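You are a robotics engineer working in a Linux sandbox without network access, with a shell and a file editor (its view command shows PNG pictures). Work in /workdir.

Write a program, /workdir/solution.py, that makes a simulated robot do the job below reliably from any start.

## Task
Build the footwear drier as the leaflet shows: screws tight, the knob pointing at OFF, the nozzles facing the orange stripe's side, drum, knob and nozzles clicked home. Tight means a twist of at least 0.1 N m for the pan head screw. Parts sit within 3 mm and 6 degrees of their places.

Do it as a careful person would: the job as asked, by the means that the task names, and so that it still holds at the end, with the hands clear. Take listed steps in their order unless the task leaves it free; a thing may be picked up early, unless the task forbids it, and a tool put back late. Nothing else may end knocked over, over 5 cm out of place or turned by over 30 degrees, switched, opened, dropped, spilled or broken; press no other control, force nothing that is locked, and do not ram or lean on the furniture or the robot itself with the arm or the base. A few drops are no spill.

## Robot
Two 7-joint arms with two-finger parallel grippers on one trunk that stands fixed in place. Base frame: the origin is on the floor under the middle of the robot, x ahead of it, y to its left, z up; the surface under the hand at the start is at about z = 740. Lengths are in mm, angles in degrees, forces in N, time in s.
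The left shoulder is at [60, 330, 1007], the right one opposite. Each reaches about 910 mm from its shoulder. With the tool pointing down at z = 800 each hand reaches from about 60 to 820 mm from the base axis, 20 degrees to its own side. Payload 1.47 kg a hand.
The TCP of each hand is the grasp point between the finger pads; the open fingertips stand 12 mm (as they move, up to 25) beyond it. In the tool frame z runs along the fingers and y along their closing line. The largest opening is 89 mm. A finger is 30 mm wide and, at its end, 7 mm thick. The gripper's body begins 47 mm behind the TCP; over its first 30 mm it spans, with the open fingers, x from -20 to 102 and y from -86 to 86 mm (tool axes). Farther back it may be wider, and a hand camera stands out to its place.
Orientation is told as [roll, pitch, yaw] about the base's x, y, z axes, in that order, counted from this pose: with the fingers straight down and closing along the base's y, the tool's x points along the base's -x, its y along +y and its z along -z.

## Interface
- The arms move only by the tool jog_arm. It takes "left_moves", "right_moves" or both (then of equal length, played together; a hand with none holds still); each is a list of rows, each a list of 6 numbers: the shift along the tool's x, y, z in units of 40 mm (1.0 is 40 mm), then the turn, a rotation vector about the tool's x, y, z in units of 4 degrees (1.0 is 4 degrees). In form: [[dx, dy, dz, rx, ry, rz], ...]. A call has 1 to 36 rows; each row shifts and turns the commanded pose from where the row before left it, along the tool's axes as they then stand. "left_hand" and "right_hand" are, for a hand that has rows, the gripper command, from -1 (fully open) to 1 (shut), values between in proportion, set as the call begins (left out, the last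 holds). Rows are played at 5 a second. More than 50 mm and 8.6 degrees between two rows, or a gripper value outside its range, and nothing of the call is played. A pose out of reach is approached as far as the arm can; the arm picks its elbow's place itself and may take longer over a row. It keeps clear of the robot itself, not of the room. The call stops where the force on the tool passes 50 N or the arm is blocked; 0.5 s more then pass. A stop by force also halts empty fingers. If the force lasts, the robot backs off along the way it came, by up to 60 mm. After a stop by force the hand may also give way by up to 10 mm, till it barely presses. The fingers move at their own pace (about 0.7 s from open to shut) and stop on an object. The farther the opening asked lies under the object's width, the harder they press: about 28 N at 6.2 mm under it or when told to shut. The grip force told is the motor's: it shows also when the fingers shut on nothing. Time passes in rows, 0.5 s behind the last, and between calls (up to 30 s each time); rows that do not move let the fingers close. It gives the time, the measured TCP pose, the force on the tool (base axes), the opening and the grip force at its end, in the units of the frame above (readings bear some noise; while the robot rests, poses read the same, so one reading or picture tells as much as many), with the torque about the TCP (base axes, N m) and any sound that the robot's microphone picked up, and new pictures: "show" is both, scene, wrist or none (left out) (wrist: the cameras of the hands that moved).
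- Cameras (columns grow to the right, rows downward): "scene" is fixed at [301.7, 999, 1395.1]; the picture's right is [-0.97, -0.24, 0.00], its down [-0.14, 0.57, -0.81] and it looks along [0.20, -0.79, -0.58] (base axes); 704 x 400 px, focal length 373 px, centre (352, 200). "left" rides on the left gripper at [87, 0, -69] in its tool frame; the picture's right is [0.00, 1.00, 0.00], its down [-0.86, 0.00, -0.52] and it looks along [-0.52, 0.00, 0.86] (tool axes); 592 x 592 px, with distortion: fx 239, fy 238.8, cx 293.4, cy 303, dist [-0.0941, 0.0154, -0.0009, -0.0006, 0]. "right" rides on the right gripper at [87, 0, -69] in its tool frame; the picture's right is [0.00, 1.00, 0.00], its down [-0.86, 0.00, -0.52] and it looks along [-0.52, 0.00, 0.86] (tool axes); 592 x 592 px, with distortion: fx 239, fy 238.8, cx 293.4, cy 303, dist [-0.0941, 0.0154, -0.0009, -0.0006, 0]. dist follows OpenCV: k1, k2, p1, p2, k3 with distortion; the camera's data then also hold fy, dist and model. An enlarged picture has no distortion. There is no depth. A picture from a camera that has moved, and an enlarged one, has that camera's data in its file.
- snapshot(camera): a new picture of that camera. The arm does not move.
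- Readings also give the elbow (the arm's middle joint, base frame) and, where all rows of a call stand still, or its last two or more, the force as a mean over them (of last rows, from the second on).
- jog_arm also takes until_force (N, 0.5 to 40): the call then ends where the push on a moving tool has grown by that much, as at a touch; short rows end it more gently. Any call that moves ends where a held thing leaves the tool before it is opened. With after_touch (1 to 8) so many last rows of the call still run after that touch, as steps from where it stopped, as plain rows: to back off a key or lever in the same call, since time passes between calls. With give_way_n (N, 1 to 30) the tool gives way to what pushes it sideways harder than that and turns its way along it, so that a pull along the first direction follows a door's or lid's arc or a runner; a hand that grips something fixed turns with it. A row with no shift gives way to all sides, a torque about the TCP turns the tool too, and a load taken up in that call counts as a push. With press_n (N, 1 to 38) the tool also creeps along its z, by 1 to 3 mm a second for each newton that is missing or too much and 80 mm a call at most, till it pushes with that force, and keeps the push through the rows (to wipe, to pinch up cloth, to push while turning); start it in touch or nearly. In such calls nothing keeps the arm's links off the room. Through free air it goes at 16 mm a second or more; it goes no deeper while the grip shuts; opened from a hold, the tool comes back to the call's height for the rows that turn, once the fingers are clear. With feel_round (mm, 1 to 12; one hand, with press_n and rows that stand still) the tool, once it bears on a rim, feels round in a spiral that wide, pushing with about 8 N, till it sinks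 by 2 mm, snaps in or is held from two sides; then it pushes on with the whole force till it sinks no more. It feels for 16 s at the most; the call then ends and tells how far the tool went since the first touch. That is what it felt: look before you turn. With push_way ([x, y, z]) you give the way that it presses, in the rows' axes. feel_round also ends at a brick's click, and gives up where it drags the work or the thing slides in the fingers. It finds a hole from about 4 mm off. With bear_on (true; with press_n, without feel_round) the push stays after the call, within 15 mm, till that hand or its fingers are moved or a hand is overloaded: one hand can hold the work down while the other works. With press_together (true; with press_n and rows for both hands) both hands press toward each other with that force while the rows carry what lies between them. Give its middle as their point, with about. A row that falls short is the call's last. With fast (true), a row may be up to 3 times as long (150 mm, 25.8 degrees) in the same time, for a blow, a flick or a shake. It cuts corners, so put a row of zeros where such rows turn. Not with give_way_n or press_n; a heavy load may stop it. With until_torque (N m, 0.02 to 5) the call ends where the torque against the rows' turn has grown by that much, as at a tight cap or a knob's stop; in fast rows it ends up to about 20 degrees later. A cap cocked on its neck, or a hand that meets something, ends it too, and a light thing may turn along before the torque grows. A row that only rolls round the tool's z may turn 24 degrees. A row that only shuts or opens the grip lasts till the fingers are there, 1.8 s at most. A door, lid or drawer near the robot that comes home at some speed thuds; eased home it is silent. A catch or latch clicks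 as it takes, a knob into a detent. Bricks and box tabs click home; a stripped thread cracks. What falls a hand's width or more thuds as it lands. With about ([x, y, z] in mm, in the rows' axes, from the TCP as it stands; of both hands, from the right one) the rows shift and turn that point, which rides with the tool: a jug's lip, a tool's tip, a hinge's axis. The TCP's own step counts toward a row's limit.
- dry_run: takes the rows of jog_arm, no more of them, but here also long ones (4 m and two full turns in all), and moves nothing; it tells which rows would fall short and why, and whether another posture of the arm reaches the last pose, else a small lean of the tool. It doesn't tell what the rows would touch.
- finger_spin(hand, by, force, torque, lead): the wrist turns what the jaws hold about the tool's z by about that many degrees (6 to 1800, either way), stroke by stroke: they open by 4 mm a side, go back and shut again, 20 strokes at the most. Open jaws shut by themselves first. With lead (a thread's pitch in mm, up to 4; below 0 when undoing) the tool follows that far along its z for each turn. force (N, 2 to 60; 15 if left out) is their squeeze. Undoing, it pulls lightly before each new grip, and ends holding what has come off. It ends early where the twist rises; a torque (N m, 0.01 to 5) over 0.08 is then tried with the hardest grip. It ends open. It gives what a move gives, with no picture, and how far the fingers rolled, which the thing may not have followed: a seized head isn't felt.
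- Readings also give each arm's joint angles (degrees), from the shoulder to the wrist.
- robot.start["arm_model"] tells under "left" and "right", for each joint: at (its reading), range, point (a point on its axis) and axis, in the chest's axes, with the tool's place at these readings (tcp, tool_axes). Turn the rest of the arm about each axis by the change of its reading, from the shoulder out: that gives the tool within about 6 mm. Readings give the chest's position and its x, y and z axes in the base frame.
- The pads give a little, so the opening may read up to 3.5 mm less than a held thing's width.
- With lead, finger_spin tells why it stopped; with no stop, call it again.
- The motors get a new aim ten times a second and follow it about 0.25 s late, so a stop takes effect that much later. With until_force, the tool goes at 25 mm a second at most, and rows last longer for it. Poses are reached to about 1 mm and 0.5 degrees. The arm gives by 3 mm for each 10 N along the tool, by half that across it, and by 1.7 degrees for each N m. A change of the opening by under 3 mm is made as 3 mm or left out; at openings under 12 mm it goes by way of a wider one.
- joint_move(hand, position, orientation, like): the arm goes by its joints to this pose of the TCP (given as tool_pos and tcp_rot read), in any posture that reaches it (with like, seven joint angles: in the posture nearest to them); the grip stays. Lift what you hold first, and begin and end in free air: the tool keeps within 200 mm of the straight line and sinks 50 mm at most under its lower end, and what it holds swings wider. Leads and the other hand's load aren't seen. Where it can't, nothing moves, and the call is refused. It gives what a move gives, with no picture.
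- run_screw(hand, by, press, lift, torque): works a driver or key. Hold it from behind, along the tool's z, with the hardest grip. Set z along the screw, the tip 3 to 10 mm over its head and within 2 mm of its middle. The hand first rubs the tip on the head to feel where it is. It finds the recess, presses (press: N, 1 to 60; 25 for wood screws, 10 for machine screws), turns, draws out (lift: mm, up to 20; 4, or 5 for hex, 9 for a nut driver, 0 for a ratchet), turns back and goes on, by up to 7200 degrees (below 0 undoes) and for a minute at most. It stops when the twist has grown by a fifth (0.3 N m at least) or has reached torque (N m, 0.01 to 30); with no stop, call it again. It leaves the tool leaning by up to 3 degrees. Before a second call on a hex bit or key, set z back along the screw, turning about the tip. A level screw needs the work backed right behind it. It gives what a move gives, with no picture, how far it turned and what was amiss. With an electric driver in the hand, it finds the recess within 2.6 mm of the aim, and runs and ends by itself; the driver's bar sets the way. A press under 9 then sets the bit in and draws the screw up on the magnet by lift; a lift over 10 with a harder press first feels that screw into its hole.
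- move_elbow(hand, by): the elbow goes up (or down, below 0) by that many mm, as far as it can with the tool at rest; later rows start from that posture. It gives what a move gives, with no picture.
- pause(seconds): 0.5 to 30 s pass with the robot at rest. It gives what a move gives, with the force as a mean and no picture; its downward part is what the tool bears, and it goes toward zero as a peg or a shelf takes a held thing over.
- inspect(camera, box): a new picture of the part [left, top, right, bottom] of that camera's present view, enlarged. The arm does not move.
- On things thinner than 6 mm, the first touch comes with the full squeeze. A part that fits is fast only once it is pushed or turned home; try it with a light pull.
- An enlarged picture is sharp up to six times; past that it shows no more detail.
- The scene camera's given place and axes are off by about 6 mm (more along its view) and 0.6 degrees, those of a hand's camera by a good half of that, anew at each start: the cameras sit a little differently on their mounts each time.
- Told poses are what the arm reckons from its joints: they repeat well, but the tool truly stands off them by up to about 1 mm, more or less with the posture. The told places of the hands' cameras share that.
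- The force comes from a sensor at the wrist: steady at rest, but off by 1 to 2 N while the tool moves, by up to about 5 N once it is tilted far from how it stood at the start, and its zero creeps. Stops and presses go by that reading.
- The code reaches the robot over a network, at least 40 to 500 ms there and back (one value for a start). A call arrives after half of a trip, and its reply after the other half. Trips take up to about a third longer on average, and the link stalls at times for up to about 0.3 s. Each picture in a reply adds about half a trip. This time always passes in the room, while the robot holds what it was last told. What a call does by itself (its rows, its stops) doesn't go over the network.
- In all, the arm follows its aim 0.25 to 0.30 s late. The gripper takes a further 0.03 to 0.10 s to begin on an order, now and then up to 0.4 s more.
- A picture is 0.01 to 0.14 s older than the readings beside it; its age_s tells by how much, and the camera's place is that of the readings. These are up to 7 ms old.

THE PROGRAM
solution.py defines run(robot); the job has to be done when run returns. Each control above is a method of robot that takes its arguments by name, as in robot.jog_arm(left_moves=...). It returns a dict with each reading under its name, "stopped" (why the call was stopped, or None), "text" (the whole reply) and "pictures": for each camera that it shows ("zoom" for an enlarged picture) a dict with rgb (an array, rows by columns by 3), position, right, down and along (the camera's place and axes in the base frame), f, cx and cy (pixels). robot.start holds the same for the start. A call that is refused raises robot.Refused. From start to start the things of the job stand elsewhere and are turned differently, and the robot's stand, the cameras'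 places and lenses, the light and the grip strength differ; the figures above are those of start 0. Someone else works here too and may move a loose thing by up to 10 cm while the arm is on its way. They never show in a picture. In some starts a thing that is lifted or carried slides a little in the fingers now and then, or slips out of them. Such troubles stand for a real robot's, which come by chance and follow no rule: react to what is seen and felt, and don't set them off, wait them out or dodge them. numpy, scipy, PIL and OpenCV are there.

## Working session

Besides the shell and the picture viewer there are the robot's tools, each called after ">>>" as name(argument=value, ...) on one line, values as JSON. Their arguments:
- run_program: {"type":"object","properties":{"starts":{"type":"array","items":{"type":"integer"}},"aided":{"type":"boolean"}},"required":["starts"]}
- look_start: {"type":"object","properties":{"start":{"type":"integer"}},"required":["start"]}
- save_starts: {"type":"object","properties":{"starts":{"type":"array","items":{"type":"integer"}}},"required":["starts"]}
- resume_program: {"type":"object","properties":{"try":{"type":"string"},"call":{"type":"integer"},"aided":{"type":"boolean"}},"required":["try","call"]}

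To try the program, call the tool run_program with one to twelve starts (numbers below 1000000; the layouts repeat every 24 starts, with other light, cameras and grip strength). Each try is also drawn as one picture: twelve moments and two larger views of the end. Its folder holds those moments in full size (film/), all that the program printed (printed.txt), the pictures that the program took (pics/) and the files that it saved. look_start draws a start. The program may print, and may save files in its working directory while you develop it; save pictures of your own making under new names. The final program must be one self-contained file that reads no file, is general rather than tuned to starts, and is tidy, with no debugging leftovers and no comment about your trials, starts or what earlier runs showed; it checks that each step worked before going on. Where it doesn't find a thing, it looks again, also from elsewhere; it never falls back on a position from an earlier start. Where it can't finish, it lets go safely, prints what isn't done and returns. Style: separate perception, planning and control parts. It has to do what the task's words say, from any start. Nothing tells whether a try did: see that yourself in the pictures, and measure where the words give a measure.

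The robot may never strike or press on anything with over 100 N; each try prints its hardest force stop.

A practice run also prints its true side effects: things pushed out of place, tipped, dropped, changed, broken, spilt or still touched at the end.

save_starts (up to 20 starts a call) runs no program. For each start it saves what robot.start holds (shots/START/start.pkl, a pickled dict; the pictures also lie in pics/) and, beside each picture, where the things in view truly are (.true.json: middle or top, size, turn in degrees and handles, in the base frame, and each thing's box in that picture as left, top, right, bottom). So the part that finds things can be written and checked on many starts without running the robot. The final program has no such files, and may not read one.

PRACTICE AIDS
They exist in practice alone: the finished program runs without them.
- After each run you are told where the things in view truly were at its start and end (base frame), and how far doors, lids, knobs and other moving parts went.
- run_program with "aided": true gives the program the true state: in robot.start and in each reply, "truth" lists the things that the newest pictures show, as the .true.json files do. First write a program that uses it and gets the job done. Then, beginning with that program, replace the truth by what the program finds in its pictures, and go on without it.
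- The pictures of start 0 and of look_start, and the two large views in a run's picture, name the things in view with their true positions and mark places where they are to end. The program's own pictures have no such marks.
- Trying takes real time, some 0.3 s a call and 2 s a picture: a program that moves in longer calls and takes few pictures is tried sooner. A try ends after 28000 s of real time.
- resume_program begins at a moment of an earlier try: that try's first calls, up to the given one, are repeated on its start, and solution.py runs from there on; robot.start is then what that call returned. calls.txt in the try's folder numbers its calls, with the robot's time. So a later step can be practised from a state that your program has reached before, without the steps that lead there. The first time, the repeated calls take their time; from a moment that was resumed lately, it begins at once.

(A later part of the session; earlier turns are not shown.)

```bash
cd /workdir && cat dev/src/30_fit.py dev/src/50_kinematics.py; cat /tmp/c1.py; cat dev/exp.py; cat dev/mkexp.sh
```

```text
# ======================================================================================================
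# PERCEPTION
# ======================================================================================================

class View:
    """A picture with its camera. The mount is the camera's offset from its told pose; screens hide things."""

    def __init__(self, picture, mount=np.eye(4), screens=()):
        self.rgb = np.ascontiguousarray(picture["rgb"], np.uint8)
        left, _, right = np.linalg.svd(np.c_[picture["right"], picture["down"], picture["along"]])
        self.told = frame(left @ right, picture["position"])
        self.pose = self.told @ mount
        self.focal = np.array([picture["f"], picture.get("fy", picture["f"])], float)
        self.middle = np.array([picture["cx"], picture["cy"]], float)
        self.lens = np.array(picture.get("dist", np.zeros(5)), float)
        self.size = np.array(self.rgb.shape[1::-1])
        self.screens = list(screens)
        self.labels = None

    @property
    def eye(self):
        return self.pose[:3, 3]

    def depth(self, points):
        return (points - self.eye) @ self.pose[:3, 2]

    def project(self, points):
        local = (points - self.eye) @ self.pose[:3, :3]
        flat = local[..., :2] / np.maximum(local[..., 2:], 1e-3)
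        if self.lens.any():
            flat = np.clip(flat, -4, 4)
            k1, k2, p1, p2, k3 = self.lens
            x, y = flat[..., 0], flat[..., 1]
            r2 = x * x + y * y
            radial = 1 + r2 * (k1 + r2 * (k2 + r2 * k3))
            flat = np.stack([x * radial + 2 * p1 * x * y + p2 * (r2 + 2 * x * x),
                             y * radial + p1 * (r2 + 2 * y * y) + 2 * p2 * x * y], -1)
        return flat * self.focal + self.middle

    def rays(self, pixels):
        flat = (np.asarray(pixels, float).reshape(-1, 1, 2) - self.middle) / self.focal
        flat = cv2.undistortPoints(flat, np.eye(3), self.lens).reshape(-1, 2)
        return np.c_[flat, np.ones(len(flat))] @ self.pose[:3, :3].T

    def on_level(self, pixels, height):
        """Where the pixels' rays meet a level plane (far away for rays that never do)."""
        rays = self.rays(pixels)
        return self.eye + rays * ((height - self.eye[2]) / np.minimum(rays[:, 2], -1e-3))[:, None]

    def frames(self, points, border=3):
        pixels = self.project(points)
        return ((pixels > border) & (pixels < self.size - 1 - border)).all(-1) & (self.depth(points) > 20)

    def sees(self, points, bodies=()):
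        """Which points lie in the picture and are hidden neither by the bodies nor by the hands."""
        seen = self.frames(points)
        for body in (*self.screens, *bodies):
            if seen.any():
                seen[seen] = ~body.hides(self.eye, points[seen])
        return seen


class EdgeProbe:
    """The picture's contrast across each visible edge point of a body, within reach (mm) of that point."""

    SAMPLES = 20
    MOST_POINTS = 900

    def __init__(self, body, view, others, reach):
        points, directions = body.shape.outline(carry(inv(body.pose), view.eye))
        seen = np.flatnonzero(view.frames(carry(body.pose, points)))
        seen = seen[::1 + len(seen) // (2 * self.MOST_POINTS)]
        seen = seen[view.sees(carry(body.pose, points[seen]), [body, *others])]
        world, ways = carry(body.pose, points[seen]), directions[seen] @ body.pose[:3, :3].T
        scale = view.focal[0] / np.maximum(view.depth(world), 1)
        along = view.project(world + 0.1 * ways) - view.project(world)
        usable = norm(along, axis=1) > 0.03 * scale
        self.view, self.points, self.scale = view, points[seen][usable], scale[usable]
        self.pixels, along = view.project(world[usable]), unit(along[usable])
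        self.across = along[:, ::-1] * (1, -1)
        self.step = np.maximum(0.7, reach * self.scale / self.SAMPLES)
        self.contrast = self._contrast(along) if len(self.points) else np.zeros((0, 2 * self.SAMPLES + 1))
        c = self.contrast
        self.peaks = np.zeros_like(c)
        self.peaks[:, 1:-1] = ((c[:, 1:-1] > c[:, :-2]) & (c[:, 1:-1] >= c[:, 2:])) * c[:, 1:-1] ** 2 / (
            c[:, 1:-1] ** 2 + 6.0 ** 2)
        ticks = np.arange(-self.SAMPLES, self.SAMPLES + 1.0) + np.zeros_like(c)
        ticks[:, 1:-1] += np.clip((c[:, :-2] - c[:, 2:]) / np.minimum(
            2 * (c[:, :-2] - 2 * c[:, 1:-1] + c[:, 2:]), -1e-6), -0.5, 0.5)
        self.places = ticks * (self.step / self.scale)[:, None]

    def _contrast(self, along):
        image = cv2.GaussianBlur(self.view.rgb.astype(np.float32), (0, 0), max(0.6, 0.5 * np.median(self.step)))
        ticks = np.arange(-self.SAMPLES - 1, self.SAMPLES + 2)
        line = self.pixels[:, None] + (self.step[:, None] * ticks)[..., None] * self.across[:, None]
        colours = 0
        for side in (-1.5, 0, 1.5):
            at = (line + side * along[:, None]).astype(np.float32)
            colours = colours + cv2.remap(image, at[..., 0], at[..., 1], cv2.INTER_LINEAR,
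                                          borderMode=cv2.BORDER_REPLICATE) / 3
        return norm(colours[:, 2:] - colours[:, :-2], axis=2) / np.sqrt(np.maximum(self.step, 1))[:, None]

    def offsets(self, pose):
        """How far (mm) each point has moved across its edge when the body stands at this pose."""
        moved = self.view.project(carry(pose, self.points)) - self.pixels
        return (moved * self.across).sum(1) / self.scale

    def slopes(self, pose, pivot):
        """The change of the offsets with a twist of the body about the pivot."""
        world = carry(pose, self.points)
        here = self.view.project(world)
        slope = np.stack([((self.view.project(world + 0.1 * axis) - here) * self.across).sum(1)
                          for axis in np.eye(3)], 1) * 10 / self.scale[:, None]
        return np.c_[slope, np.radians(np.cross(world - pivot, slope))]

    def match(self, pose, width):
        """For each point the distance to the likeliest edge, and the trust in that edge."""
        misses = self.places - self.offsets(pose)[:, None]
        width = np.maximum(width, 0.9 / self.scale)[:, None]
        trust = self.peaks * np.exp(-0.5 * (misses / width) ** 2)
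        best = np.arange(len(trust)), trust.argmax(1)
        return misses[best], trust[best]


def fit(body, views, leeway, others=(), reach=4.0, axes=np.eye(3)):
    """Moves the body so that its edges lie on those in the pictures.

    The leeway tells how far it may be off in shift and turn, along the given axes through its centre.
    Returns the new pose and the share of the visible edges that the pictures bear out.
    """
    pivot, basis = body.centre, np.kron(np.eye(2), axes) * np.asarray(leeway, float)
    state, pose = np.zeros(6), body.pose
    for span, widths in ((reach, np.geomspace(reach / 2, 0.7, 5)), (2.0, (0.6, 0.45, 0.35, 0.3))):
        probes = [EdgeProbe(Body(body.shape, pose), view, others, span) for view in views]
        probes = [probe for probe in probes if len(probe.points)]
        if sum(len(probe.points) for probe in probes) < 12:
            return body.pose, 0.0
        slopes = np.vstack([probe.slopes(pose, pivot + basis[:3] @ state) for probe in probes]) @ basis
        for width in np.repeat(widths, 2):
            misses, trust = np.hstack([probe.match(pose, width) for probe in probes])
            weighted = slopes.T * trust / (2 * width) ** 2
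            state += np.linalg.solve(weighted @ slopes + np.eye(6), weighted @ misses - state)
            pose = about(pivot, pose_of(basis @ state)) @ body.pose
    return pose, float(np.hstack([probe.match(pose, 0.35)[1] for probe in probes]).mean())


def fit_mount(body, views, mount, others=(), reach=5.0):
    """Fits a body that stands on the table and the camera's mount together. Returns both, and the support."""
    leeway = np.array([20, 20, 1.0, 1e-3, 1e-3, 10, 4, 4, 4, 0.4, 0.4, 0.4])
    state, pose, pivot = np.r_[np.zeros(6), twist_of(mount)] / leeway, body.pose, body.centre
    for span, widths in ((reach, np.geomspace(reach / 2, 1, 4)), (3.0, (1, 0.7, 0.5)), (2.0, (0.5, 0.4, 0.3))):
        probes = [EdgeProbe(Body(body.shape, pose), view, others, span) for view in views]
        probes = [probe for probe in probes if len(probe.points)]
        slopes = np.vstack([np.c_[probe.slopes(pose, pivot), -probe.slopes(pose, probe.view.eye)
                                  @ np.kron(np.eye(2), probe.view.pose[:3, :3])] for probe in probes]) * leeway
        for width in np.repeat(widths, 3):
            misses, trust = np.hstack([probe.match(pose, width) for probe in probes])
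            weighted = slopes.T * trust / (8 * width) ** 2
            state += np.linalg.solve(weighted @ slopes + np.eye(12), weighted @ misses - state)
            pose, mount = about(pivot, pose_of((state * leeway)[:6])) @ body.pose, pose_of((state * leeway)[6:])
            for view in views:
                view.pose = view.told @ mount
    return pose, mount, float(np.hstack([probe.match(pose, 0.4)[1] for probe in probes]).mean())


# ======================================================================================================
# PLANNING
# ======================================================================================================

HAND_DOWN = np.diag([-1.0, 1.0, -1.0])          # the tool's axes where roll, pitch and yaw read zero


class Chain:
    """The joints of one arm. Angles are in radians here."""

    EASY = np.radians([0, 0, 0, 100, 0, 70, 0])         # a posture with the elbow up
    PULL = np.array([0, 0, 0.6, 0, 0.05, 0, 0])         # how strongly each joint is drawn to it
    MARGINS = np.radians([[15, 12, 15, 30, 15, 12, 22], [-15, -12, -15, -10, -15, -12, -22]])

    def __init__(self, start, side):
        model = start["arm_model"][side]
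        chest = frame(np.transpose(start["chest axes"]), start["chest position"])
        self.at = np.radians(model["at"])
        self.low, self.high = np.radians(model["range"]).T + self.MARGINS
        self.points = carry(chest, np.array(model["point"], float))
        self.axes = unit(model["axis"]) @ chest[:3, :3].T
        self.tool = chest @ frame(np.transpose(model["tool_axes"]), model["tcp"])
        self.shoulder = self.points[0]

    def forward(self, joints):
        """For rows of joint angles: the tool's poses, and the points and axes of the joints."""
        axes, origin = np.tile(np.eye(3), (len(joints), 1, 1)), np.zeros((len(joints), 3))
        points, directions = [], []
        for point, axis, angle in zip(self.points, self.axes, (joints - self.at).T):
            points.append(axes @ point + origin)
            directions.append(axes @ axis)
            cross = np.cross(np.eye(3), axis)
            axes = axes @ (np.eye(3) + np.sin(angle)[:, None, None] * cross
                           + (1 - np.cos(angle))[:, None, None] * (cross @ cross))
            origin = points[-1] - axes @ point
        poses = np.tile(np.eye(4), (len(joints), 1, 1))
        poses[:, :3, :3], poses[:, :3, 3] = axes, origin
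        return poses @ self.tool, np.stack(points, 1), np.stack(directions, 1)

    def _first_guess(self, poses):
        joints = np.tile(self.EASY, (len(poses), 1))
        wrist = poses[:, :3, 3] - 280 * poses[:, :3, 2] - self.shoulder
        joints[:, 0] = np.arctan2(wrist[:, 1], wrist[:, 0]) * np.sign(self.axes[0, 2])
        tools, _, directions = self.forward(joints)
        tilt = np.cross(tools[:, :3, 2], poses[:, :3, 2])
        tilt = unit(tilt) * np.arccos(np.clip((tools[:, :3, 2] * poses[:, :3, 2]).sum(1), -1, 1))[:, None]
        wanted = Rotation.from_rotvec(-tilt).apply(poses[:, :3, 0])
        joints[:, 6] = np.arctan2((np.cross(tools[:, :3, 0], wanted) * directions[:, 6]).sum(1),
                                  (tools[:, :3, 0] * wanted).sum(1))
        return joints

    def solve(self, poses, joints=None, rounds=22):
        """Joint angles for each pose, and whether they reach it within the joints' ranges."""
        poses = np.asarray(poses)
        joints = self._first_guess(poses) if joints is None else np.tile(joints, (len(poses), 1))
        for count in range(rounds):
            tools, points, axes = self.forward(joints)
            spin = np.cross(tools[:, :3, :3], poses[:, :3, :3], axis=1).sum(2) / 2
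            error = np.c_[(poses[:, :3, 3] - tools[:, :3, 3]) / 300, spin]
            slopes = np.concatenate([np.cross(axes, tools[:, None, :3, 3] - points) / 300, axes], 2)
            drift = self.PULL * (self.EASY - joints) * (count < rounds - 4)
            square = slopes.transpose(0, 2, 1) @ slopes + 2e-3 * np.eye(6)
            step = (slopes @ np.linalg.solve(square, (error - (drift[:, None] @ slopes)[:, 0])[..., None]))[..., 0] + drift
            joints = joints + step / np.maximum(1, np.abs(step).max(1) / 0.4)[:, None]
        aligned = (tools[:, :3, :3] * poses[:, :3, :3]).sum((1, 2)) > 2.9
        return joints, aligned & (np.abs(error).max(1) < 3e-3) & ((joints > self.low) & (joints < self.high)).all(1)


import pickle
def down(x,y,z,yaw=180,lean=0): return shift(x,y,z)@turn(Z,yaw)@turn(Y,lean)@frame(HAND_DOWN)
def run(robot):
    L=XArm(robot,'left'); R=XArm(robot,'right'); out={'start':{k:v for k,v in robot.start.items() if k!='pictures'},'views':[],'fingers':[],'truth':[]}
    out['start']['pictures']={k:{a:b for a,b in p.items() if a!='rgb'} for k,p in robot.start['pictures'].items()}
    def keep(A,key,r,name):
        p=r['pictures'][name]; p=dict(p,tool=A.pose,opening=A.open,side=A.side,q=A.q); p['rgb']=cv2.imencode('.png',p['rgb'])[1]; out[key].append(p); out['truth']+=r.get('truth',[])
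    def goto(A,x,y,z,lean=0):
        T=down(x,y,z,180,lean); p=A.pose; yaw=heading(-p[:3,0])%360
        if abs(wrap(yaw))<20:
            s=-np.sign(A.q[6]); A.go(shift(z=1100-p[2,3])@p,down(*(p[:2,3]+T[:2,3])/2,1100,90*s),T)
        else: A.go(T)
        A.go(rest=1); A.read(robot.pause(seconds=.5),'at')
    goto(R,300,-420,1100); goto(L,330,480,1100)
    for A,spots,home in ((L,((380,700),(620,580),(400,420),(660,300),(400,130),(620,60)),(330,480)),(R,((400,-60),(640,-130),(640,-350),(400,-330)),(300,-420))):
        for i,(x,y) in enumerate(spots):
            goto(A,x,y,1060,28); keep(A,'views',robot.snapshot(camera=A.side),A.side)
            if i==2:
                for box in ([60,290,290,520],[300,290,530,520]): keep(A,'fingers',robot.inspect(camera=A.side,box=box),'zoom')
        goto(A,*home,1100)
    pickle.dump(out,open('survey.pkl','wb'))
import pickle,time
def log(*a):
    with open('log.txt','a') as f: print(*a,file=f)
def r1(x,n=1): return np.round(np.asarray(x,float),n).tolist()
def down(x,y,z,yaw=180): return shift(x,y,z)@turn(Z,yaw)@frame(HAND_DOWN)
NOM=pose_of(np.array([87.05,0,-69.6,-24.456,-24.409,87.632]))
class XArm:
    def __init__(s,robot,side):
        s.r,s.side=robot,side; s.trust=0; s.read(robot.start)
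        s.chain=Chain(robot.start,side) if 'arm_model' in robot.start else Chain(pickle.load(open('/workdir/shots/0/start.pkl','rb')),side)
        s.mount=np.load('/workdir/dev/mount%s.npy'%side[0].upper()); s.n=0; s.cam=None
    def read(s,r,tag=None):
        s.last=r; h=s.side
        s.pose=frame(Rotation.from_euler('xyz',r[h+'_tcp_rot'],degrees=True).as_matrix()@HAND_DOWN,r[h+'_tool_pos'])
        s.open=r[h+'_opening']; s.q=np.radians(r[h+'_joint angles']); s.f=np.array(r.get(h+'_mean force',r[h+'_wrist_force']))
        if tag:
            extra={k:v for k,v in r.items() if not k.startswith(('left_','right_','left joints','right joints','chest','text','pictures','truth','time_s','stopped'))}
            log(f"{r['time_s']:.1f}",h[0],tag,r[h+'_tool_pos'],r[h+'_tcp_rot'],'F',r1(s.f),'T',r[h+'_ft_torque'],'o',s.open,r[h+'_grasp_force'],(r['stopped'] or '')[28:70],extra or '',[l for l in r['text'].split('\n') if ':' not in l[:55] and l[:7]!='stopped'] or '')
        return r
    def jm(s,T,tag='jm'):
        q,ok=s.chain.solve([T]); rpy=Rotation.from_matrix(T[:3,:3]@HAND_DOWN).as_euler('xyz',degrees=True)
        if not ok[0]: log('ik bad',np.degrees(q).round())
        s.trust=2; s.cmd=T
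        return s.read(s.r.joint_move(hand=s.side,position=r1(T[:3,3],2),orientation=r1(rpy,2),like=r1(np.degrees(q[0]))),tag)
    def go(s,*Ts,opening=None,rest=0,step=45,tag='go',**kw):
        rows=[];at=s.cmd if s.trust else s.pose
        for T in Ts:
            d,a=gap(at,T); n=int(max(1,np.ceil(d/step),np.ceil(a/8))); prev=at
            for i in range(1,n+1):
                nx=between(at,T,i/n); t=twist_of(inv(prev)@nx); rows.append(r1(t/[40,40,40,4,4,4],5)); prev=nx
            at=T
        rows+=[[0.]*6]*rest
        while rows:
            a={s.side+'_moves':rows[:36]}; rows=rows[36:]
            if opening is not None: a[s.side+'_hand']=float(np.clip(1-opening/44.4,-1,1))
            s.read(s.r.jog_arm(**a,**kw),tag if tag!='go' else None)
            if s.last['stopped'] and tag=='go': s.read(s.last,'go!')
            if s.last['stopped']: break
        s.trust=0 if s.last['stopped'] or 'press_n' in kw else min(s.trust+bool(Ts),5)
        s.cmd=between(at,s.pose,1/(s.trust+1)) if Ts or not s.trust else at
        return s.last
    def grip(s,opening): return s.go(opening=opening,rest=1 if opening==0 else 3,tag='grip%g'%opening)
    def pause(s,t=.5): return s.read(s.r.pause(seconds=t),'pause')
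    def snap(s,name=None):
        s.read(s.r.pause(seconds=.5))
        p=s.r.snapshot(camera=s.side)['pictures'][s.side]
        if name: pickle.dump(dict(p,tool=s.pose,opening=s.open),open(name+'.pkl','wb'))
        s.cam=View(p,s.mount,s.screens()); s.cam.pose=s.pose@NOM@s.mount; return s.cam
    def screens(s):
        sh=hand_shape(s.open); sh.solids.pop(-2); return [Body(sh,s.pose)]
    def zoom(s,points=None,name=None,box=None):
        if box is None:
            px=s.cam.project(points); lo,hi=px.min(0)-12,px.max(0)+12; c=(lo+hi)/2; w=min(295,max((hi-lo).max()/2,50)); c=np.clip(c,w,591-w); box=[*(c-w),*(c+w)]
        p=s.r.inspect(camera=s.side,box=[int(b) for b in box])['pictures']['zoom']
        if name: pickle.dump(dict(p,tool=s.pose,opening=s.open),open(name+'.pkl','wb'))
        v=View(p,s.mount,s.cam.screens); v.pose=s.cam.pose; return v
    def locate(s,shape,pose,name,others=(),leeway=(3,3,.7,.01,.01,3)):
        vs=[s.snap(name+'_f'),s.zoom(carry(pose,shape.corners),name+'_z')]
        q,sup=fit(Body(shape,pose),vs,leeway,others); log('  locate',name,r1(twist_of(q)),round(sup,2)); assert sup>.3; return q
    def pick(s,shape,pose,G,width,name,fitit=True,others=(),clear=7,lift=110):
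        """G: tool pose in part frame"""
        T=pose@G
        s.go(shift(z=max(0,1000-s.pose[2,3]))@s.pose); s.jm(shift(z=1000-T[2,3])@T)
        s.go(shift(z=70)@T,opening=min(89,width+2*clear),rest=3)
        tn={TIMER:'clockwork timer',PLATE:'socket plate',POD:'scent pod',KNOB:'timer knob',SHORT_PIPE:'short pipe',LONG_PIPE:'long pipe'}.get(shape)
        c=[t['centre'] for t in s.r.snapshot(camera=s.side)['truth'] if t['name']==tn] if tn else []
        if c:
            d=min((np.array(x[:2])-pose[:2,3] for x in c),key=norm)
            if 5<norm(d)<110: log('moved',d); pose=shift(*d)@pose; T=pose@G; s.go(shift(z=100)@s.pose,shift(z=170)@T,shift(z=70)@T,rest=3)
        if fitit: pose=s.locate(shape,pose,name,others); T=pose@G
        s.go(shift(z=20)@T); s.go(T,until_force=8,rest=2,tag='desc'); s.grip(0)
        s.held=inv(s.pose)@pose; s.shape=shape
        s.go(shift(z=lift)@s.pose,rest=3,tag='lift')
    def over(s,goal,up):
        T=shift(z=up)@goal@inv(s.held)
        h=max(1000,T[2,3]+40)
        s.go(shift(z=max(0,h-s.pose[2,3]))@s.pose); s.jm(shift(z=h-T[2,3])@T); s.go(T,rest=3,tag='over')
    def aim(s,base,rel,up,name,others=()):
        """base: Body, rel: goal in base frame. returns goal"""
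        load=Body(s.shape,s.pose@s.held)
        vs=[s.snap(name+'_f'),s.zoom(np.vstack([carry(load.pose,s.shape.corners),carry(base.pose@rel,s.shape.corners)]),name+'_z')]
        q,sup=fit(load,vs,[1,.3,1,.01,.01,.01],axes=s.pose[:3,:3],reach=3)
        log('  held',name,r1(twist_of(inv(s.pose)@q@inv(s.held)),2),round(sup,2)); s.held=inv(s.pose)@q
        p,sup=fit(base,vs,[2,2,.7,.02,.02,1],[Body(s.shape,q),*others],reach=3)
        log('  base',name,r1(twist_of(p),2),round(sup,2)); base.pose=p
        goal=p@rel; T=shift(z=up)@goal@inv(s.held)
        s.go(T,rest=1)
        s.err(goal); return goal
    def press(s,f,rows=10,**kw):
        return s.go(rest=rows,press_n=f,push_way=r1(-s.pose[2,:3],4),tag='press%g'%f,**kw)
    def err(s,goal): log('  off goal',r1(twist_of(inv(goal)@s.pose@s.held),2))
def top(tipz,width,yaw=0,at=(0,0)):
    return shift(*at,tipz+fingertip(width))@turn(Z,yaw)@frame(HAND_DOWN)
def toward(pose,G,period=180,want=180):
    """variant of the grip whose yaw lies nearest to want"""
    c=[turn(Z,0)@G@turn(Z,a) for a in np.arange(0,360,period)]
    return min(c,key=lambda g:abs(wrap(heading(-(pose@g)[:3,0])-want)))
def at(x,y,yaw,z=740): return shift(x,y,z)@turn(Z,yaw)
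def tool(z,y,tipat,width,dx=0,depth=0):
    """tool pose whose pad point (x=dx, depth behind the tip) lies at tipat"""
    z=unit(z); y=unit(y-z*(y@z)); x=np.cross(y,z)
    return frame(np.c_[x,y,z],np.asarray(tipat)-x*dx-z*(fingertip(width)-depth))
def lay(shape,R,x,y,z=740):
    p=carry(R,shape.corners); c=carry(R,shape.centre); return shift(x-c[0],y-c[1],z-p[:,2].min())@R
def search(L,shape,R,x,y,name,n=12,lee=(3,3,.5,.01,.01,15),others=()):
    p0=lay(shape,R,x,y); vs=[L.snap(name+'_f'),L.zoom(carry(p0,shape.centre)+np.array([(a,b,c) for a in(-1,1) for b in(-1,1) for c in (-1,1)])*shape.radius,name+'_z')]
    res=[fit(Body(shape,lay(shape,turn(Z,a)@R,x,y)),vs[1:],lee,others) for a in np.arange(0,360,360/n)]
    q,s=max(res,key=lambda r:r[1]); q,s=fit(Body(shape,q),vs,lee,others,reach=2); log('  search',name,r1(twist_of(q)),r1(q[:3,2],3),round(s,2),sorted(round(r[1],2) for r in res)[-4:]); return q
#!/bin/bash
cd /workdir; cat dev/old/10_geometry.py dev/old/20_models.py dev/old/30_fit.py dev/old/50_kinematics.py dev/exp.py $1 > solution.py; python3 -m py_compile solution.py
```

>>> run_program(starts=[0,1,2,3,4,5,6,7,8,9,10,11], aided=true)

```text
start 0: the program ran to its end; ended at 67 s after 56 calls; force stops 0; side effects: none; picture: runs/024_start0/film.png
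truly, at the start (base frame, mm): drier case middle [693.0, 137.0, 769.0], turned 93.0 degrees; blower motor middle [554.0, 74.0, 755.0], turned -84.0 degrees; clockwork timer middle [407.0, 290.0, 771.0], turned 99.0 degrees; air filter middle [451.0, 46.0, 760.0], turned -29.0 degrees; heater block middle [532.0, 156.0, 760.0], turned 17.0 degrees; heater block middle [416.0, -130.0, 760.0], turned -77.0 degrees; socket plate middle [650.0, 458.0, 755.0], turned 179.0 degrees; scent pod middle [502.0, 382.0, 752.0], turned -112.0 degrees; long pipe middle [722.0, -224.0, 830.0], turned -88.0 degrees; long pipe middle [720.0, -160.0, 830.0], turned -88.0 degrees; short pipe middle [700.0, -347.0, 790.0], turned 9.0 degrees; short pipe middle [480.0, 195.0, 790.0], turned 31.0 degrees; blower drum middle [403.0, 202.0, 748.0], turned -160.0 degrees; pan head screw middle [512.0, 646.0, 744.0], turned 103.0 degrees; pan head screw middle [464.0, 589.0, 744.0], turned -103.0 degrees; timer knob middle [565.0, 260.0, 748.0], turned 122.0 degrees
truly, at the end (base frame, mm): drier case middle [693.0, 137.0, 769.0], turned 93.0 degrees; blower motor middle [554.0, 74.0, 755.0], turned -84.0 degrees; clockwork timer middle [407.0, 290.0, 771.0], turned 99.0 degrees; air filter middle [451.0, 46.0, 760.0], turned -29.0 degrees; heater block middle [532.0, 156.0, 760.0], turned 17.0 degrees; heater block middle [416.0, -130.0, 760.0], turned -77.0 degrees; socket plate middle [650.0, 458.0, 755.0], turned 179.0 degrees; scent pod middle [502.0, 382.0, 752.0], turned -112.0 degrees; long pipe middle [722.0, -224.0, 830.0], turned -88.0 degrees; long pipe middle [720.0, -160.0, 830.0], turned -88.0 degrees; short pipe middle [700.0, -347.0, 790.0], turned 9.0 degrees; short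 pipe middle [480.0, 195.0, 790.0], turned 31.0 degrees; blower drum middle [403.0, 202.0, 748.0], turned -160.0 degrees; pan head screw middle [512.0, 646.0, 744.0], turned 103.0 degrees; pan head screw middle [464.0, 589.0, 744.0], turned -103.0 degrees; timer knob middle [565.0, 260.0, 748.0], turned 122.0 degrees

start 1: the program ran to its end; ended at 78 s after 56 calls; force stops 0; side effects: none; picture: runs/024_start1/film.png
truly, at the start (base frame, mm): drier case middle [683.0, 215.0, 769.0], turned -92.0 degrees; blower motor middle [402.0, 159.0, 755.0], turned 94.0 degrees; clockwork timer middle [508.0, -41.0, 771.0], turned -86.0 degrees; air filter middle [494.0, 50.0, 760.0], turned 27.0 degrees; heater block middle [479.0, 148.0, 760.0], turned 119.0 degrees; heater block middle [551.0, -221.0, 760.0], turned 20.0 degrees; socket plate middle [718.0, 459.0, 755.0], turned -88.0 degrees; scent pod middle [435.0, 402.0, 752.0], turned -179.0 degrees; long pipe middle [706.0, -187.0, 830.0], turned -90.0 degrees; long pipe middle [706.0, -123.0, 830.0], turned -90.0 degrees; short pipe middle [785.0, -42.0, 790.0], turned 153.0 degrees; short pipe middle [708.0, 71.0, 783.0], turned -170.0 degrees; blower drum middle [482.0, 225.0, 748.0], turned 28.0 degrees; pan head screw middle [446.0, 477.0, 744.0], turned 166.0 degrees; pan head screw middle [492.0, 552.0, 756.0], turned 65.0 degrees; timer knob middle [522.0, 382.0, 748.0], turned -12.0 degrees
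truly, at the end (base frame, mm): drier case middle [683.0, 215.0, 769.0], turned -92.0 degrees; blower motor middle [402.0, 159.0, 755.0], turned 94.0 degrees; clockwork timer middle [508.0, -41.0, 771.0], turned -86.0 degrees; air filter middle [494.0, 50.0, 760.0], turned 27.0 degrees; heater block middle [479.0, 148.0, 760.0], turned 119.0 degrees; heater block middle [551.0, -221.0, 760.0], turned 20.0 degrees; socket plate middle [718.0, 459.0, 755.0], turned -88.0 degrees; scent pod middle [435.0, 402.0, 752.0], turned -179.0 degrees; long pipe middle [706.0, -187.0, 830.0], turned -90.0 degrees; long pipe middle [706.0, -123.0, 830.0], turned -90.0 degrees; short pipe middle [785.0, -42.0, 790.0], turned 153.0 degrees; short pipe middle [708.0, 71.0, 783.0], turned -170.0 degrees; blower drum middle [482.0, 225.0, 748.0], turned 28.0 degrees; pan head screw middle [446.0, 477.0, 744.0], turned 166.0 degrees; pan head screw middle [492.0, 552.0, 756.0], turned 65.0 degrees; timer knob middle [522.0, 382.0, 748.0], turned -12.0 degrees

start 2: the program ran to its end; ended at 84 s after 56 calls; force stops 0; side effects: none; picture: runs/024_start2/film.png
truly, at the start (base frame, mm): drier case middle [641.0, 339.0, 769.0], turned 105.0 degrees; blower motor middle [441.0, 350.0, 755.0], turned 57.0 degrees; clockwork timer middle [555.0, 552.0, 771.0], turned -161.0 degrees; air filter middle [537.0, 166.0, 760.0], turned 6.0 degrees; heater block middle [468.0, 18.0, 760.0], turned -88.0 degrees; heater block middle [505.0, 72.0, 760.0], turned -31.0 degrees; socket plate middle [688.0, 599.0, 755.0], turned 90.0 degrees; scent pod middle [510.0, 756.0, 752.0], turned 61.0 degrees; long pipe middle [673.0, -132.0, 830.0], turned -87.0 degrees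; long pipe middle [670.0, -68.0, 830.0], turned -87.0 degrees; short pipe middle [810.0, 32.0, 790.0], turned -131.0 degrees; short pipe middle [568.0, 113.0, 790.0], turned -23.0 degrees; blower drum middle [469.0, 238.0, 748.0], turned 52.0 degrees; pan head screw middle [574.0, 720.0, 744.0], turned -44.0 degrees; pan head screw middle [505.0, 521.0, 744.0], turned -85.0 degrees; timer knob middle [417.0, 501.0, 748.0], turned -33.0 degrees
truly, at the end (base frame, mm): drier case middle [641.0, 339.0, 769.0], turned 105.0 degrees; blower motor middle [441.0, 350.0, 755.0], turned 57.0 degrees; clockwork timer middle [555.0, 552.0, 771.0], turned -161.0 degrees; air filter middle [537.0, 166.0, 760.0], turned 6.0 degrees; heater block middle [468.0, 18.0, 760.0], turned -88.0 degrees; heater block middle [505.0, 72.0, 760.0], turned -31.0 degrees; socket plate middle [688.0, 599.0, 755.0], turned 90.0 degrees; scent pod middle [510.0, 756.0, 752.0], turned 61.0 degrees; long pipe middle [673.0, -132.0, 830.0], turned -87.0 degrees; long pipe middle [670.0, -68.0, 830.0], turned -87.0 degrees; short pipe middle [810.0, 32.0, 790.0], turned -131.0 degrees; short pipe middle [568.0, 113.0, 790.0], turned -23.0 degrees; blower drum middle [469.0, 238.0, 748.0], turned 52.0 degrees; pan head screw middle [574.0, 720.0, 744.0], turned -44.0 degrees; pan head screw middle [505.0, 521.0, 744.0], turned -85.0 degrees; timer knob middle [417.0, 501.0, 748.0], turned -33.0 degrees

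start 3: the program ran to its end; ended at 63 s after 56 calls; force stops 0; side effects: none; picture: runs/024_start3/film.png
truly, at the start (base frame, mm): drier case middle [642.0, 128.0, 769.0], turned -94.0 degrees; blower motor middle [435.0, 377.0, 755.0], turned 168.0 degrees; clockwork timer middle [443.0, 114.0, 771.0], turned 91.0 degrees; air filter middle [459.0, 63.0, 760.0], turned -17.0 degrees; heater block middle [827.0, -94.0, 760.0], turned 42.0 degrees; heater block middle [519.0, -70.0, 760.0], turned -153.0 degrees; socket plate middle [704.0, 426.0, 755.0], turned 89.0 degrees; scent pod middle [383.0, 488.0, 752.0], turned 59.0 degrees; long pipe middle [715.0, -241.0, 830.0], turned -91.0 degrees; long pipe middle [716.0, -177.0, 830.0], turned -91.0 degrees; short pipe middle [724.0, -318.0, 790.0], turned -92.0 degrees; short pipe middle [706.0, 276.0, 790.0], turned 173.0 degrees; blower drum middle [494.0, 225.0, 748.0], turned 106.0 degrees; pan head screw middle [455.0, 645.0, 744.0], turned -49.0 degrees; pan head screw middle [513.0, 481.0, 756.0], turned 88.0 degrees; timer knob middle [429.0, 295.0, 748.0], turned -165.0 degrees
truly, at the end (base frame, mm): drier case middle [642.0, 128.0, 769.0], turned -94.0 degrees; blower motor middle [435.0, 377.0, 755.0], turned 168.0 degrees; clockwork timer middle [443.0, 114.0, 771.0], turned 91.0 degrees; air filter middle [459.0, 63.0, 760.0], turned -17.0 degrees; heater block middle [827.0, -94.0, 760.0], turned 42.0 degrees; heater block middle [519.0, -70.0, 760.0], turned -153.0 degrees; socket plate middle [704.0, 426.0, 755.0], turned 89.0 degrees; scent pod middle [383.0, 488.0, 752.0], turned 59.0 degrees; long pipe middle [715.0, -241.0, 830.0], turned -91.0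 degrees; long pipe middle [716.0, -177.0, 830.0], turned -91.0 degrees; short pipe middle [724.0, -318.0, 790.0], turned -92.0 degrees; short pipe middle [706.0, 276.0, 790.0], turned 173.0 degrees; blower drum middle [494.0, 225.0, 748.0], turned 106.0 degrees; pan head screw middle [455.0, 645.0, 744.0], turned -49.0 degrees; pan head screw middle [513.0, 481.0, 756.0], turned 88.0 degrees; timer knob middle [429.0, 295.0, 748.0], turned -165.0 degrees

start 4: the program ran to its end; ended at 75 s after 56 calls; force stops 0; side effects: none; picture: runs/024_start4/film.png
truly, at the start (base frame, mm): drier case middle [648.0, 238.0, 769.0], turned -91.0 degrees; blower motor middle [453.0, 19.0, 755.0], turned 149.0 degrees; clockwork timer middle [434.0, 442.0, 771.0], turned 91.0 degrees; air filter middle [505.0, 118.0, 760.0], turned -19.0 degrees; heater block middle [405.0, -132.0, 760.0], turned 141.0 degrees; heater block middle [491.0, 245.0, 760.0], turned 167.0 degrees; socket plate middle [686.0, 504.0, 755.0], turned 86.0 degrees; scent pod middle [511.0, 334.0, 752.0], turned -98.0 degrees; long pipe middle [737.0, -164.0, 830.0], turned -94.0 degrees; long pipe middle [741.0, -100.0, 830.0], turned -94.0 degrees; short pipe middle [700.0, 90.0, 790.0], turned -53.0 degrees; short pipe middle [664.0, -132.0, 790.0], turned 174.0 degrees; blower drum middle [395.0, 218.0, 748.0], turned 16.0 degrees; pan head screw middle [513.0, 689.0, 744.0], turned -110.0 degrees; pan head screw middle [415.0, 507.0, 744.0], turned -136.0 degrees; timer knob middle [507.0, 484.0, 748.0], turned 151.0 degrees
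truly, at the end (base frame, mm): drier case middle [648.0, 238.0, 769.0], turned -91.0 degrees; blower motor middle [453.0, 19.0, 755.0], turned 149.0 degrees; clockwork timer middle [434.0, 442.0, 771.0], turned 91.0 degrees; air filter middle [505.0, 118.0, 760.0], turned -19.0 degrees; heater block middle [405.0, -132.0, 760.0], turned 141.0 degrees; heater block middle [491.0, 245.0, 760.0], turned 167.0 degrees; socket plate middle [686.0, 504.0, 755.0], turned 86.0 degrees; scent pod middle [511.0, 334.0, 752.0], turned -98.0 degrees; long pipe middle [737.0, -164.0, 830.0], turned -94.0 degrees; long pipe middle [741.0, -100.0, 830.0], turned -94.0 degrees; short pipe middle [700.0, 90.0, 790.0], turned -53.0 degrees; short pipe middle [664.0, -132.0, 790.0], turned 174.0 degrees; blower drum middle [395.0, 218.0, 748.0], turned 16.0 degrees; pan head screw middle [513.0, 689.0, 744.0], turned -110.0 degrees; pan head screw middle [415.0, 507.0, 744.0], turned -136.0 degrees; timer knob middle [507.0, 484.0, 748.0], turned 151.0 degrees

start 5: the program ran to its end; ended at 63 s after 56 calls; force stops 0; side effects: none; picture: runs/024_start5/film.png
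truly, at the start (base frame, mm): drier case middle [680.0, 250.0, 769.0], turned -90.0 degrees; blower motor middle [475.0, 375.0, 755.0], turned -179.0 degrees; clockwork timer middle [532.0, 301.0, 771.0], turned -62.0 degrees; air filter middle [479.0, 103.0, 760.0], turned -21.0 degrees; heater block middle [499.0, -9.0, 760.0], turned -129.0 degrees; heater block middle [572.0, -55.0, 760.0], turned -135.0 degrees; socket plate middle [713.0, 519.0, 755.0], turned 82.0 degrees; scent pod middle [489.0, 435.0, 752.0], turned -135.0 degrees; long pipe middle [760.0, -126.0, 830.0], turned -90.0 degrees; long pipe middle [760.0, -62.0, 830.0], turned -90.0 degrees; short pipe middle [861.0, -31.0, 790.0], turned -144.0 degrees; short pipe middle [559.0, 33.0, 790.0], turned 104.0 degrees; blower drum middle [532.0, 202.0, 748.0], turned -73.0 degrees; pan head screw middle [503.0, 684.0, 744.0], turned 20.0 degrees; pan head screw middle [428.0, 473.0, 744.0], turned 169.0 degrees; timer knob middle [564.0, 433.0, 748.0], turned 54.0 degrees
truly, at the end (base frame, mm): drier case middle [680.0, 250.0, 769.0], turned -90.0 degrees; blower motor middle [475.0, 375.0, 755.0], turned -179.0 degrees; clockwork timer middle [532.0, 301.0, 771.0], turned -62.0 degrees; air filter middle [479.0, 103.0, 760.0], turned -21.0 degrees; heater block middle [499.0, -9.0, 760.0], turned -129.0 degrees; heater block middle [572.0, -55.0, 760.0], turned -135.0 degrees; socket plate middle [713.0, 519.0, 755.0], turned 82.0 degrees; scent pod middle [489.0, 435.0, 752.0], turned -135.0 degrees; long pipe middle [760.0, -126.0, 830.0], turned -90.0 degrees; long pipe middle [760.0, -62.0, 830.0], turned -90.0 degrees; short pipe middle [861.0, -31.0, 790.0], turned -144.0 degrees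; short pipe middle [559.0, 33.0, 790.0], turned 104.0 degrees; blower drum middle [532.0, 202.0, 748.0], turned -73.0 degrees; pan head screw middle [503.0, 684.0, 744.0], turned 20.0 degrees; pan head screw middle [428.0, 473.0, 744.0], turned 169.0 degrees; timer knob middle [564.0, 433.0, 748.0], turned 54.0 degrees

start 6: the program ran to its end; ended at 69 s after 56 calls; force stops 0; side effects: none; picture: runs/024_start6/film.png
truly, at the start (base frame, mm): drier case middle [670.0, 190.0, 769.0], turned 93.0 degrees; blower motor middle [469.0, 291.0, 755.0], turned 53.0 degrees; clockwork timer middle [518.0, 116.0, 771.0], turned -117.0 degrees; air filter middle [565.0, 15.0, 760.0], turned 21.0 degrees; heater block middle [468.0, 4.0, 760.0], turned -163.0 degrees; heater block middle [579.0, -53.0, 760.0], turned 152.0 degrees; socket plate middle [737.0, 492.0, 755.0], turned -93.0 degrees; scent pod middle [506.0, 676.0, 752.0], turned 158.0 degrees; long pipe middle [785.0, -192.0, 830.0], turned -85.0 degrees; long pipe middle [780.0, -129.0, 830.0], turned -85.0 degrees; short pipe middle [826.0, 112.0, 790.0], turned -6.0 degrees; short pipe middle [462.0, -110.0, 790.0], turned 130.0 degrees; blower drum middle [479.0, 218.0, 748.0], turned -165.0 degrees; pan head screw middle [541.0, 466.0, 744.0], turned 59.0 degrees; pan head screw middle [585.0, 338.0, 744.0], turned 119.0 degrees; timer knob middle [493.0, 359.0, 748.0], turned -150.0 degrees
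truly, at the end (base frame, mm): drier case middle [670.0, 190.0, 769.0], turned 93.0 degrees; blower motor middle [469.0, 291.0, 755.0], turned 53.0 degrees; clockwork timer middle [518.0, 116.0, 771.0], turned -117.0 degrees; air filter middle [565.0, 15.0, 760.0], turned 21.0 degrees; heater block middle [468.0, 4.0, 760.0], turned -163.0 degrees; heater block middle [579.0, -53.0, 760.0], turned 152.0 degrees; socket plate middle [737.0, 492.0, 755.0], turned -93.0 degrees; scent pod middle [506.0, 676.0, 752.0], turned 158.0 degrees; long pipe middle [785.0, -192.0, 830.0], turned -85.0 degrees; long pipe middle [780.0, -129.0, 830.0], turned -85.0 degrees; short pipe middle [826.0, 112.0, 790.0], turned -6.0 degrees; short pipe middle [462.0, -110.0, 790.0], turned 130.0 degrees; blower drum middle [479.0, 218.0, 748.0], turned -165.0 degrees; pan head screw middle [541.0, 466.0, 744.0], turned 59.0 degrees; pan head screw middle [585.0, 338.0, 744.0], turned 119.0 degrees; timer knob middle [493.0, 359.0, 748.0], turned -150.0 degrees

start 7: the program ran to its end; ended at 62 s after 56 calls; force stops 0; side effects: none; picture: runs/024_start7/film.png
truly, at the start (base frame, mm): drier case middle [710.0, 279.0, 769.0], turned -91.0 degrees; blower motor middle [490.0, 207.0, 755.0], turned -128.0 degrees; clockwork timer middle [585.0, 134.0, 771.0], turned -82.0 degrees; air filter middle [513.0, 64.0, 760.0], turned -13.0 degrees; heater block middle [621.0, -59.0, 760.0], turned 0.0 degrees; heater block middle [530.0, -143.0, 760.0], turned 67.0 degrees; socket plate middle [768.0, 620.0, 755.0], turned 59.0 degrees; scent pod middle [496.0, 295.0, 752.0], turned 135.0 degrees; long pipe middle [760.0, -126.0, 830.0], turned -90.0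 degrees; long pipe middle [760.0, -62.0, 830.0], turned -90.0 degrees; short pipe middle [842.0, -219.0, 790.0], turned 48.0 degrees; short pipe middle [546.0, -60.0, 790.0], turned -61.0 degrees; blower drum middle [571.0, 260.0, 748.0], turned 85.0 degrees; pan head screw middle [491.0, 692.0, 744.0], turned -24.0 degrees; pan head screw middle [510.0, 503.0, 744.0], turned 151.0 degrees; timer knob middle [456.0, 400.0, 748.0], turned 59.0 degrees
truly, at the end (base frame, mm): drier case middle [710.0, 279.0, 769.0], turned -91.0 degrees; blower motor middle [490.0, 207.0, 755.0], turned -128.0 degrees; clockwork timer middle [585.0, 134.0, 771.0], turned -82.0 degrees; air filter middle [513.0, 64.0, 760.0], turned -13.0 degrees; heater block middle [621.0, -59.0, 760.0], turned 0.0 degrees; heater block middle [530.0, -143.0, 760.0], turned 67.0 degrees; socket plate middle [768.0, 620.0, 755.0], turned 59.0 degrees; scent pod middle [496.0, 295.0, 752.0], turned 135.0 degrees; long pipe middle [760.0, -126.0, 830.0], turned -90.0 degrees; long pipe middle [760.0, -62.0, 830.0], turned -90.0 degrees; short pipe middle [842.0, -219.0, 790.0], turned 48.0 degrees; short pipe middle [546.0, -60.0, 790.0], turned -61.0 degrees; blower drum middle [571.0, 260.0, 748.0], turned 85.0 degrees; pan head screw middle [491.0, 692.0, 744.0], turned -24.0 degrees; pan head screw middle [510.0, 503.0, 744.0], turned 151.0 degrees; timer knob middle [456.0, 400.0, 748.0], turned 59.0 degrees

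start 8: the program ran to its end; ended at 69 s after 56 calls; force stops 0; side effects: none; picture: runs/024_start8/film.png
truly, at the start (base frame, mm): drier case middle [660.0, 136.0, 769.0], turned -176.0 degrees; blower motor middle [467.0, 219.0, 755.0], turned 37.0 degrees; clockwork timer middle [464.0, 348.0, 771.0], turned 173.0 degrees; air filter middle [468.0, -4.0, 760.0], turned -18.0 degrees; heater block middle [416.0, -72.0, 760.0], turned 129.0 degrees; heater block middle [695.0, -323.0, 760.0], turned 51.0 degrees; socket plate middle [657.0, 440.0, 755.0], turned -98.0 degrees; scent pod middle [401.0, 120.0, 752.0], turned -69.0 degrees; long pipe middle [745.0, -217.0, 830.0], turned -80.0 degrees; long pipe middle [733.0, -154.0, 830.0], turned -80.0 degrees; short pipe middle [582.0, -11.0, 790.0], turned -176.0 degrees; short pipe middle [733.0, 284.0, 790.0], turned -94.0 degrees; blower drum middle [470.0, 98.0, 748.0], turned -164.0 degrees; pan head screw middle [458.0, 439.0, 756.0], turned 8.0 degrees; pan head screw middle [537.0, 360.0, 744.0], turned 93.0 degrees; timer knob middle [392.0, 343.0, 748.0], turned -155.0 degrees
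truly, at the end (base frame, mm): drier case middle [660.0, 136.0, 769.0], turned -176.0 degrees; blower motor middle [467.0, 219.0, 755.0], turned 37.0 degrees; clockwork timer middle [464.0, 348.0, 771.0], turned 173.0 degrees; air filter middle [468.0, -4.0, 760.0], turned -18.0 degrees; heater block middle [416.0, -72.0, 760.0], turned 129.0 degrees; heater block middle [695.0, -323.0, 760.0], turned 51.0 degrees; socket plate middle [657.0, 440.0, 755.0], turned -98.0 degrees; scent pod middle [401.0, 120.0, 752.0], turned -69.0 degrees; long pipe middle [745.0, -217.0, 830.0], turned -80.0 degrees; long pipe middle [733.0, -154.0, 830.0], turned -80.0 degrees; short pipe middle [582.0, -11.0, 790.0], turned -176.0 degrees; short pipe middle [733.0, 284.0, 790.0], turned -94.0 degrees; blower drum middle [470.0, 98.0, 748.0], turned -164.0 degrees; pan head screw middle [458.0, 439.0, 756.0], turned 8.0 degrees; pan head screw middle [537.0, 360.0, 744.0], turned 93.0 degrees; timer knob middle [392.0, 343.0, 748.0], turned -155.0 degrees

start 9: the program ran to its end; ended at 61 s after 56 calls; force stops 0; side effects: none; picture: runs/024_start9/film.png
truly, at the start (base frame, mm): drier case middle [754.0, 175.0, 769.0], turned -168.0 degrees; blower motor middle [561.0, 140.0, 755.0], turned 92.0 degrees; clockwork timer middle [616.0, 378.0, 771.0], turned -104.0 degrees; air filter middle [563.0, 35.0, 760.0], turned -14.0 degrees; heater block middle [569.0, -39.0, 760.0], turned -176.0 degrees; heater block middle [494.0, 163.0, 760.0], turned -45.0 degrees; socket plate middle [787.0, 421.0, 755.0], turned 88.0 degrees; scent pod middle [573.0, 714.0, 752.0], turned 84.0 degrees; long pipe middle [806.0, -199.0, 830.0], turned -89.0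 degrees; long pipe middle [805.0, -135.0, 830.0], turned -89.0 degrees; short pipe middle [522.0, -75.0, 790.0], turned -91.0 degrees; short pipe middle [691.0, -231.0, 790.0], turned -19.0 degrees; blower drum middle [560.0, 271.0, 748.0], turned -121.0 degrees; pan head screw middle [673.0, 454.0, 744.0], turned 100.0 degrees; pan head screw middle [626.0, 459.0, 744.0], turned 174.0 degrees; timer knob middle [514.0, 376.0, 748.0], turned 90.0 degrees
truly, at the end (base frame, mm): drier case middle [754.0, 175.0, 769.0], turned -168.0 degrees; blower motor middle [561.0, 140.0, 755.0], turned 92.0 degrees; clockwork timer middle [616.0, 378.0, 771.0], turned -104.0 degrees; air filter middle [563.0, 35.0, 760.0], turned -14.0 degrees; heater block middle [569.0, -39.0, 760.0], turned -176.0 degrees; heater block middle [494.0, 163.0, 760.0], turned -45.0 degrees; socket plate middle [787.0, 421.0, 755.0], turned 88.0 degrees; scent pod middle [573.0, 714.0, 752.0], turned 84.0 degrees; long pipe middle [806.0, -199.0, 830.0], turned -89.0 degrees; long pipe middle [805.0, -135.0, 830.0], turned -89.0 degrees; short pipe middle [522.0, -75.0, 790.0], turned -91.0 degrees; short pipe middle [691.0, -231.0, 790.0], turned -19.0 degrees; blower drum middle [560.0, 271.0, 748.0], turned -121.0 degrees; pan head screw middle [673.0, 454.0, 744.0], turned 100.0 degrees; pan head screw middle [626.0, 459.0, 744.0], turned 174.0 degrees; timer knob middle [514.0, 376.0, 748.0], turned 90.0 degrees

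start 10: the program ran to its end; ended at 61 s after 56 calls; force stops 0; side effects: none; picture: runs/024_start10/film.png
truly, at the start (base frame, mm): drier case middle [696.0, 194.0, 769.0], turned -87.0 degrees; blower motor middle [456.0, 149.0, 755.0], turned 104.0 degrees; clockwork timer middle [508.0, -247.0, 771.0], turned -11.0 degrees; air filter middle [497.0, 7.0, 760.0], turned 5.0 degrees; heater block middle [452.0, -119.0, 760.0], turned -58.0 degrees; heater block middle [547.0, 60.0, 760.0], turned 5.0 degrees; socket plate middle [697.0, 441.0, 755.0], turned -3.0 degrees; scent pod middle [479.0, 215.0, 752.0], turned 3.0 degrees; long pipe middle [752.0, -188.0, 830.0], turned -87.0 degrees; long pipe middle [750.0, -124.0, 830.0], turned -87.0 degrees; short pipe middle [578.0, -227.0, 790.0], turned -9.0 degrees; short pipe middle [832.0, -37.0, 790.0], turned 78.0 degrees; blower drum middle [550.0, 300.0, 748.0], turned 157.0 degrees; pan head screw middle [491.0, 614.0, 744.0], turned -157.0 degrees; pan head screw middle [453.0, 546.0, 744.0], turned -130.0 degrees; timer knob middle [555.0, 215.0, 748.0], turned -62.0 degrees
truly, at the end (base frame, mm): drier case middle [696.0, 194.0, 769.0], turned -87.0 degrees; blower motor middle [456.0, 149.0, 755.0], turned 104.0 degrees; clockwork timer middle [508.0, -247.0, 771.0], turned -11.0 degrees; air filter middle [497.0, 7.0, 760.0], turned 5.0 degrees; heater block middle [452.0, -119.0, 760.0], turned -58.0 degrees; heater block middle [547.0, 60.0, 760.0], turned 5.0 degrees; socket plate middle [697.0, 441.0, 755.0], turned -3.0 degrees; scent pod middle [479.0, 215.0, 752.0], turned 3.0 degrees; long pipe middle [752.0, -188.0, 830.0], turned -87.0 degrees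; long pipe middle [750.0, -124.0, 830.0], turned -87.0 degrees; short pipe middle [578.0, -227.0, 790.0], turned -9.0 degrees; short pipe middle [832.0, -37.0, 790.0], turned 78.0 degrees; blower drum middle [550.0, 300.0, 748.0], turned 157.0 degrees; pan head screw middle [491.0, 614.0, 744.0], turned -157.0 degrees; pan head screw middle [453.0, 546.0, 744.0], turned -130.0 degrees; timer knob middle [555.0, 215.0, 748.0], turned -62.0 degrees

start 11: the program ran to its end; ended at 84 s after 56 calls; force stops 0; side effects: none; picture: runs/024_start11/film.png
truly, at the start (base frame, mm): drier case middle [619.0, 190.0, 769.0], turned -93.0 degrees; blower motor middle [367.0, 220.0, 755.0], turned -34.0 degrees; clockwork timer middle [488.0, -62.0, 771.0], turned -164.0 degrees; air filter middle [411.0, -3.0, 760.0], turned 21.0 degrees; heater block middle [372.0, -125.0, 760.0], turned 84.0 degrees; heater block middle [489.0, 120.0, 760.0], turned 169.0 degrees; socket plate middle [619.0, 446.0, 755.0], turned -171.0 degrees; scent pod middle [390.0, 398.0, 752.0], turned -171.0 degrees; long pipe middle [650.0, -164.0, 830.0], turned -92.0 degrees; long pipe middle [651.0, -100.0, 830.0], turned -92.0 degrees; short pipe middle [772.0, -81.0, 790.0], turned 13.0 degrees; short pipe middle [416.0, 99.0, 790.0], turned -121.0 degrees; blower drum middle [455.0, 217.0, 748.0], turned -1.0 degrees; pan head screw middle [437.0, 522.0, 756.0], turned 101.0 degrees; pan head screw middle [365.0, 457.0, 744.0], turned -73.0 degrees; timer knob middle [412.0, 302.0, 748.0], turned -78.0 degrees
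truly, at the end (base frame, mm): drier case middle [619.0, 190.0, 769.0], turned -93.0 degrees; blower motor middle [367.0, 220.0, 755.0], turned -34.0 degrees; clockwork timer middle [488.0, -62.0, 771.0], turned -164.0 degrees; air filter middle [411.0, -3.0, 760.0], turned 21.0 degrees; heater block middle [372.0, -125.0, 760.0], turned 84.0 degrees; heater block middle [489.0, 120.0, 760.0], turned 169.0 degrees; socket plate middle [619.0, 446.0, 755.0], turned -171.0 degrees; scent pod middle [390.0, 398.0, 752.0], turned -171.0 degrees; long pipe middle [650.0, -164.0, 830.0], turned -92.0 degrees; long pipe middle [651.0, -100.0, 830.0], turned -92.0 degrees; short pipe middle [772.0, -81.0, 790.0], turned 13.0 degrees; short pipe middle [416.0, 99.0, 790.0], turned -121.0 degrees; blower drum middle [455.0, 217.0, 748.0], turned -1.0 degrees; pan head screw middle [437.0, 522.0, 756.0], turned 101.0 degrees; pan head screw middle [365.0, 457.0, 744.0], turned -73.0 degrees; timer knob middle [412.0, 302.0, 748.0], turned -78.0 degrees
```

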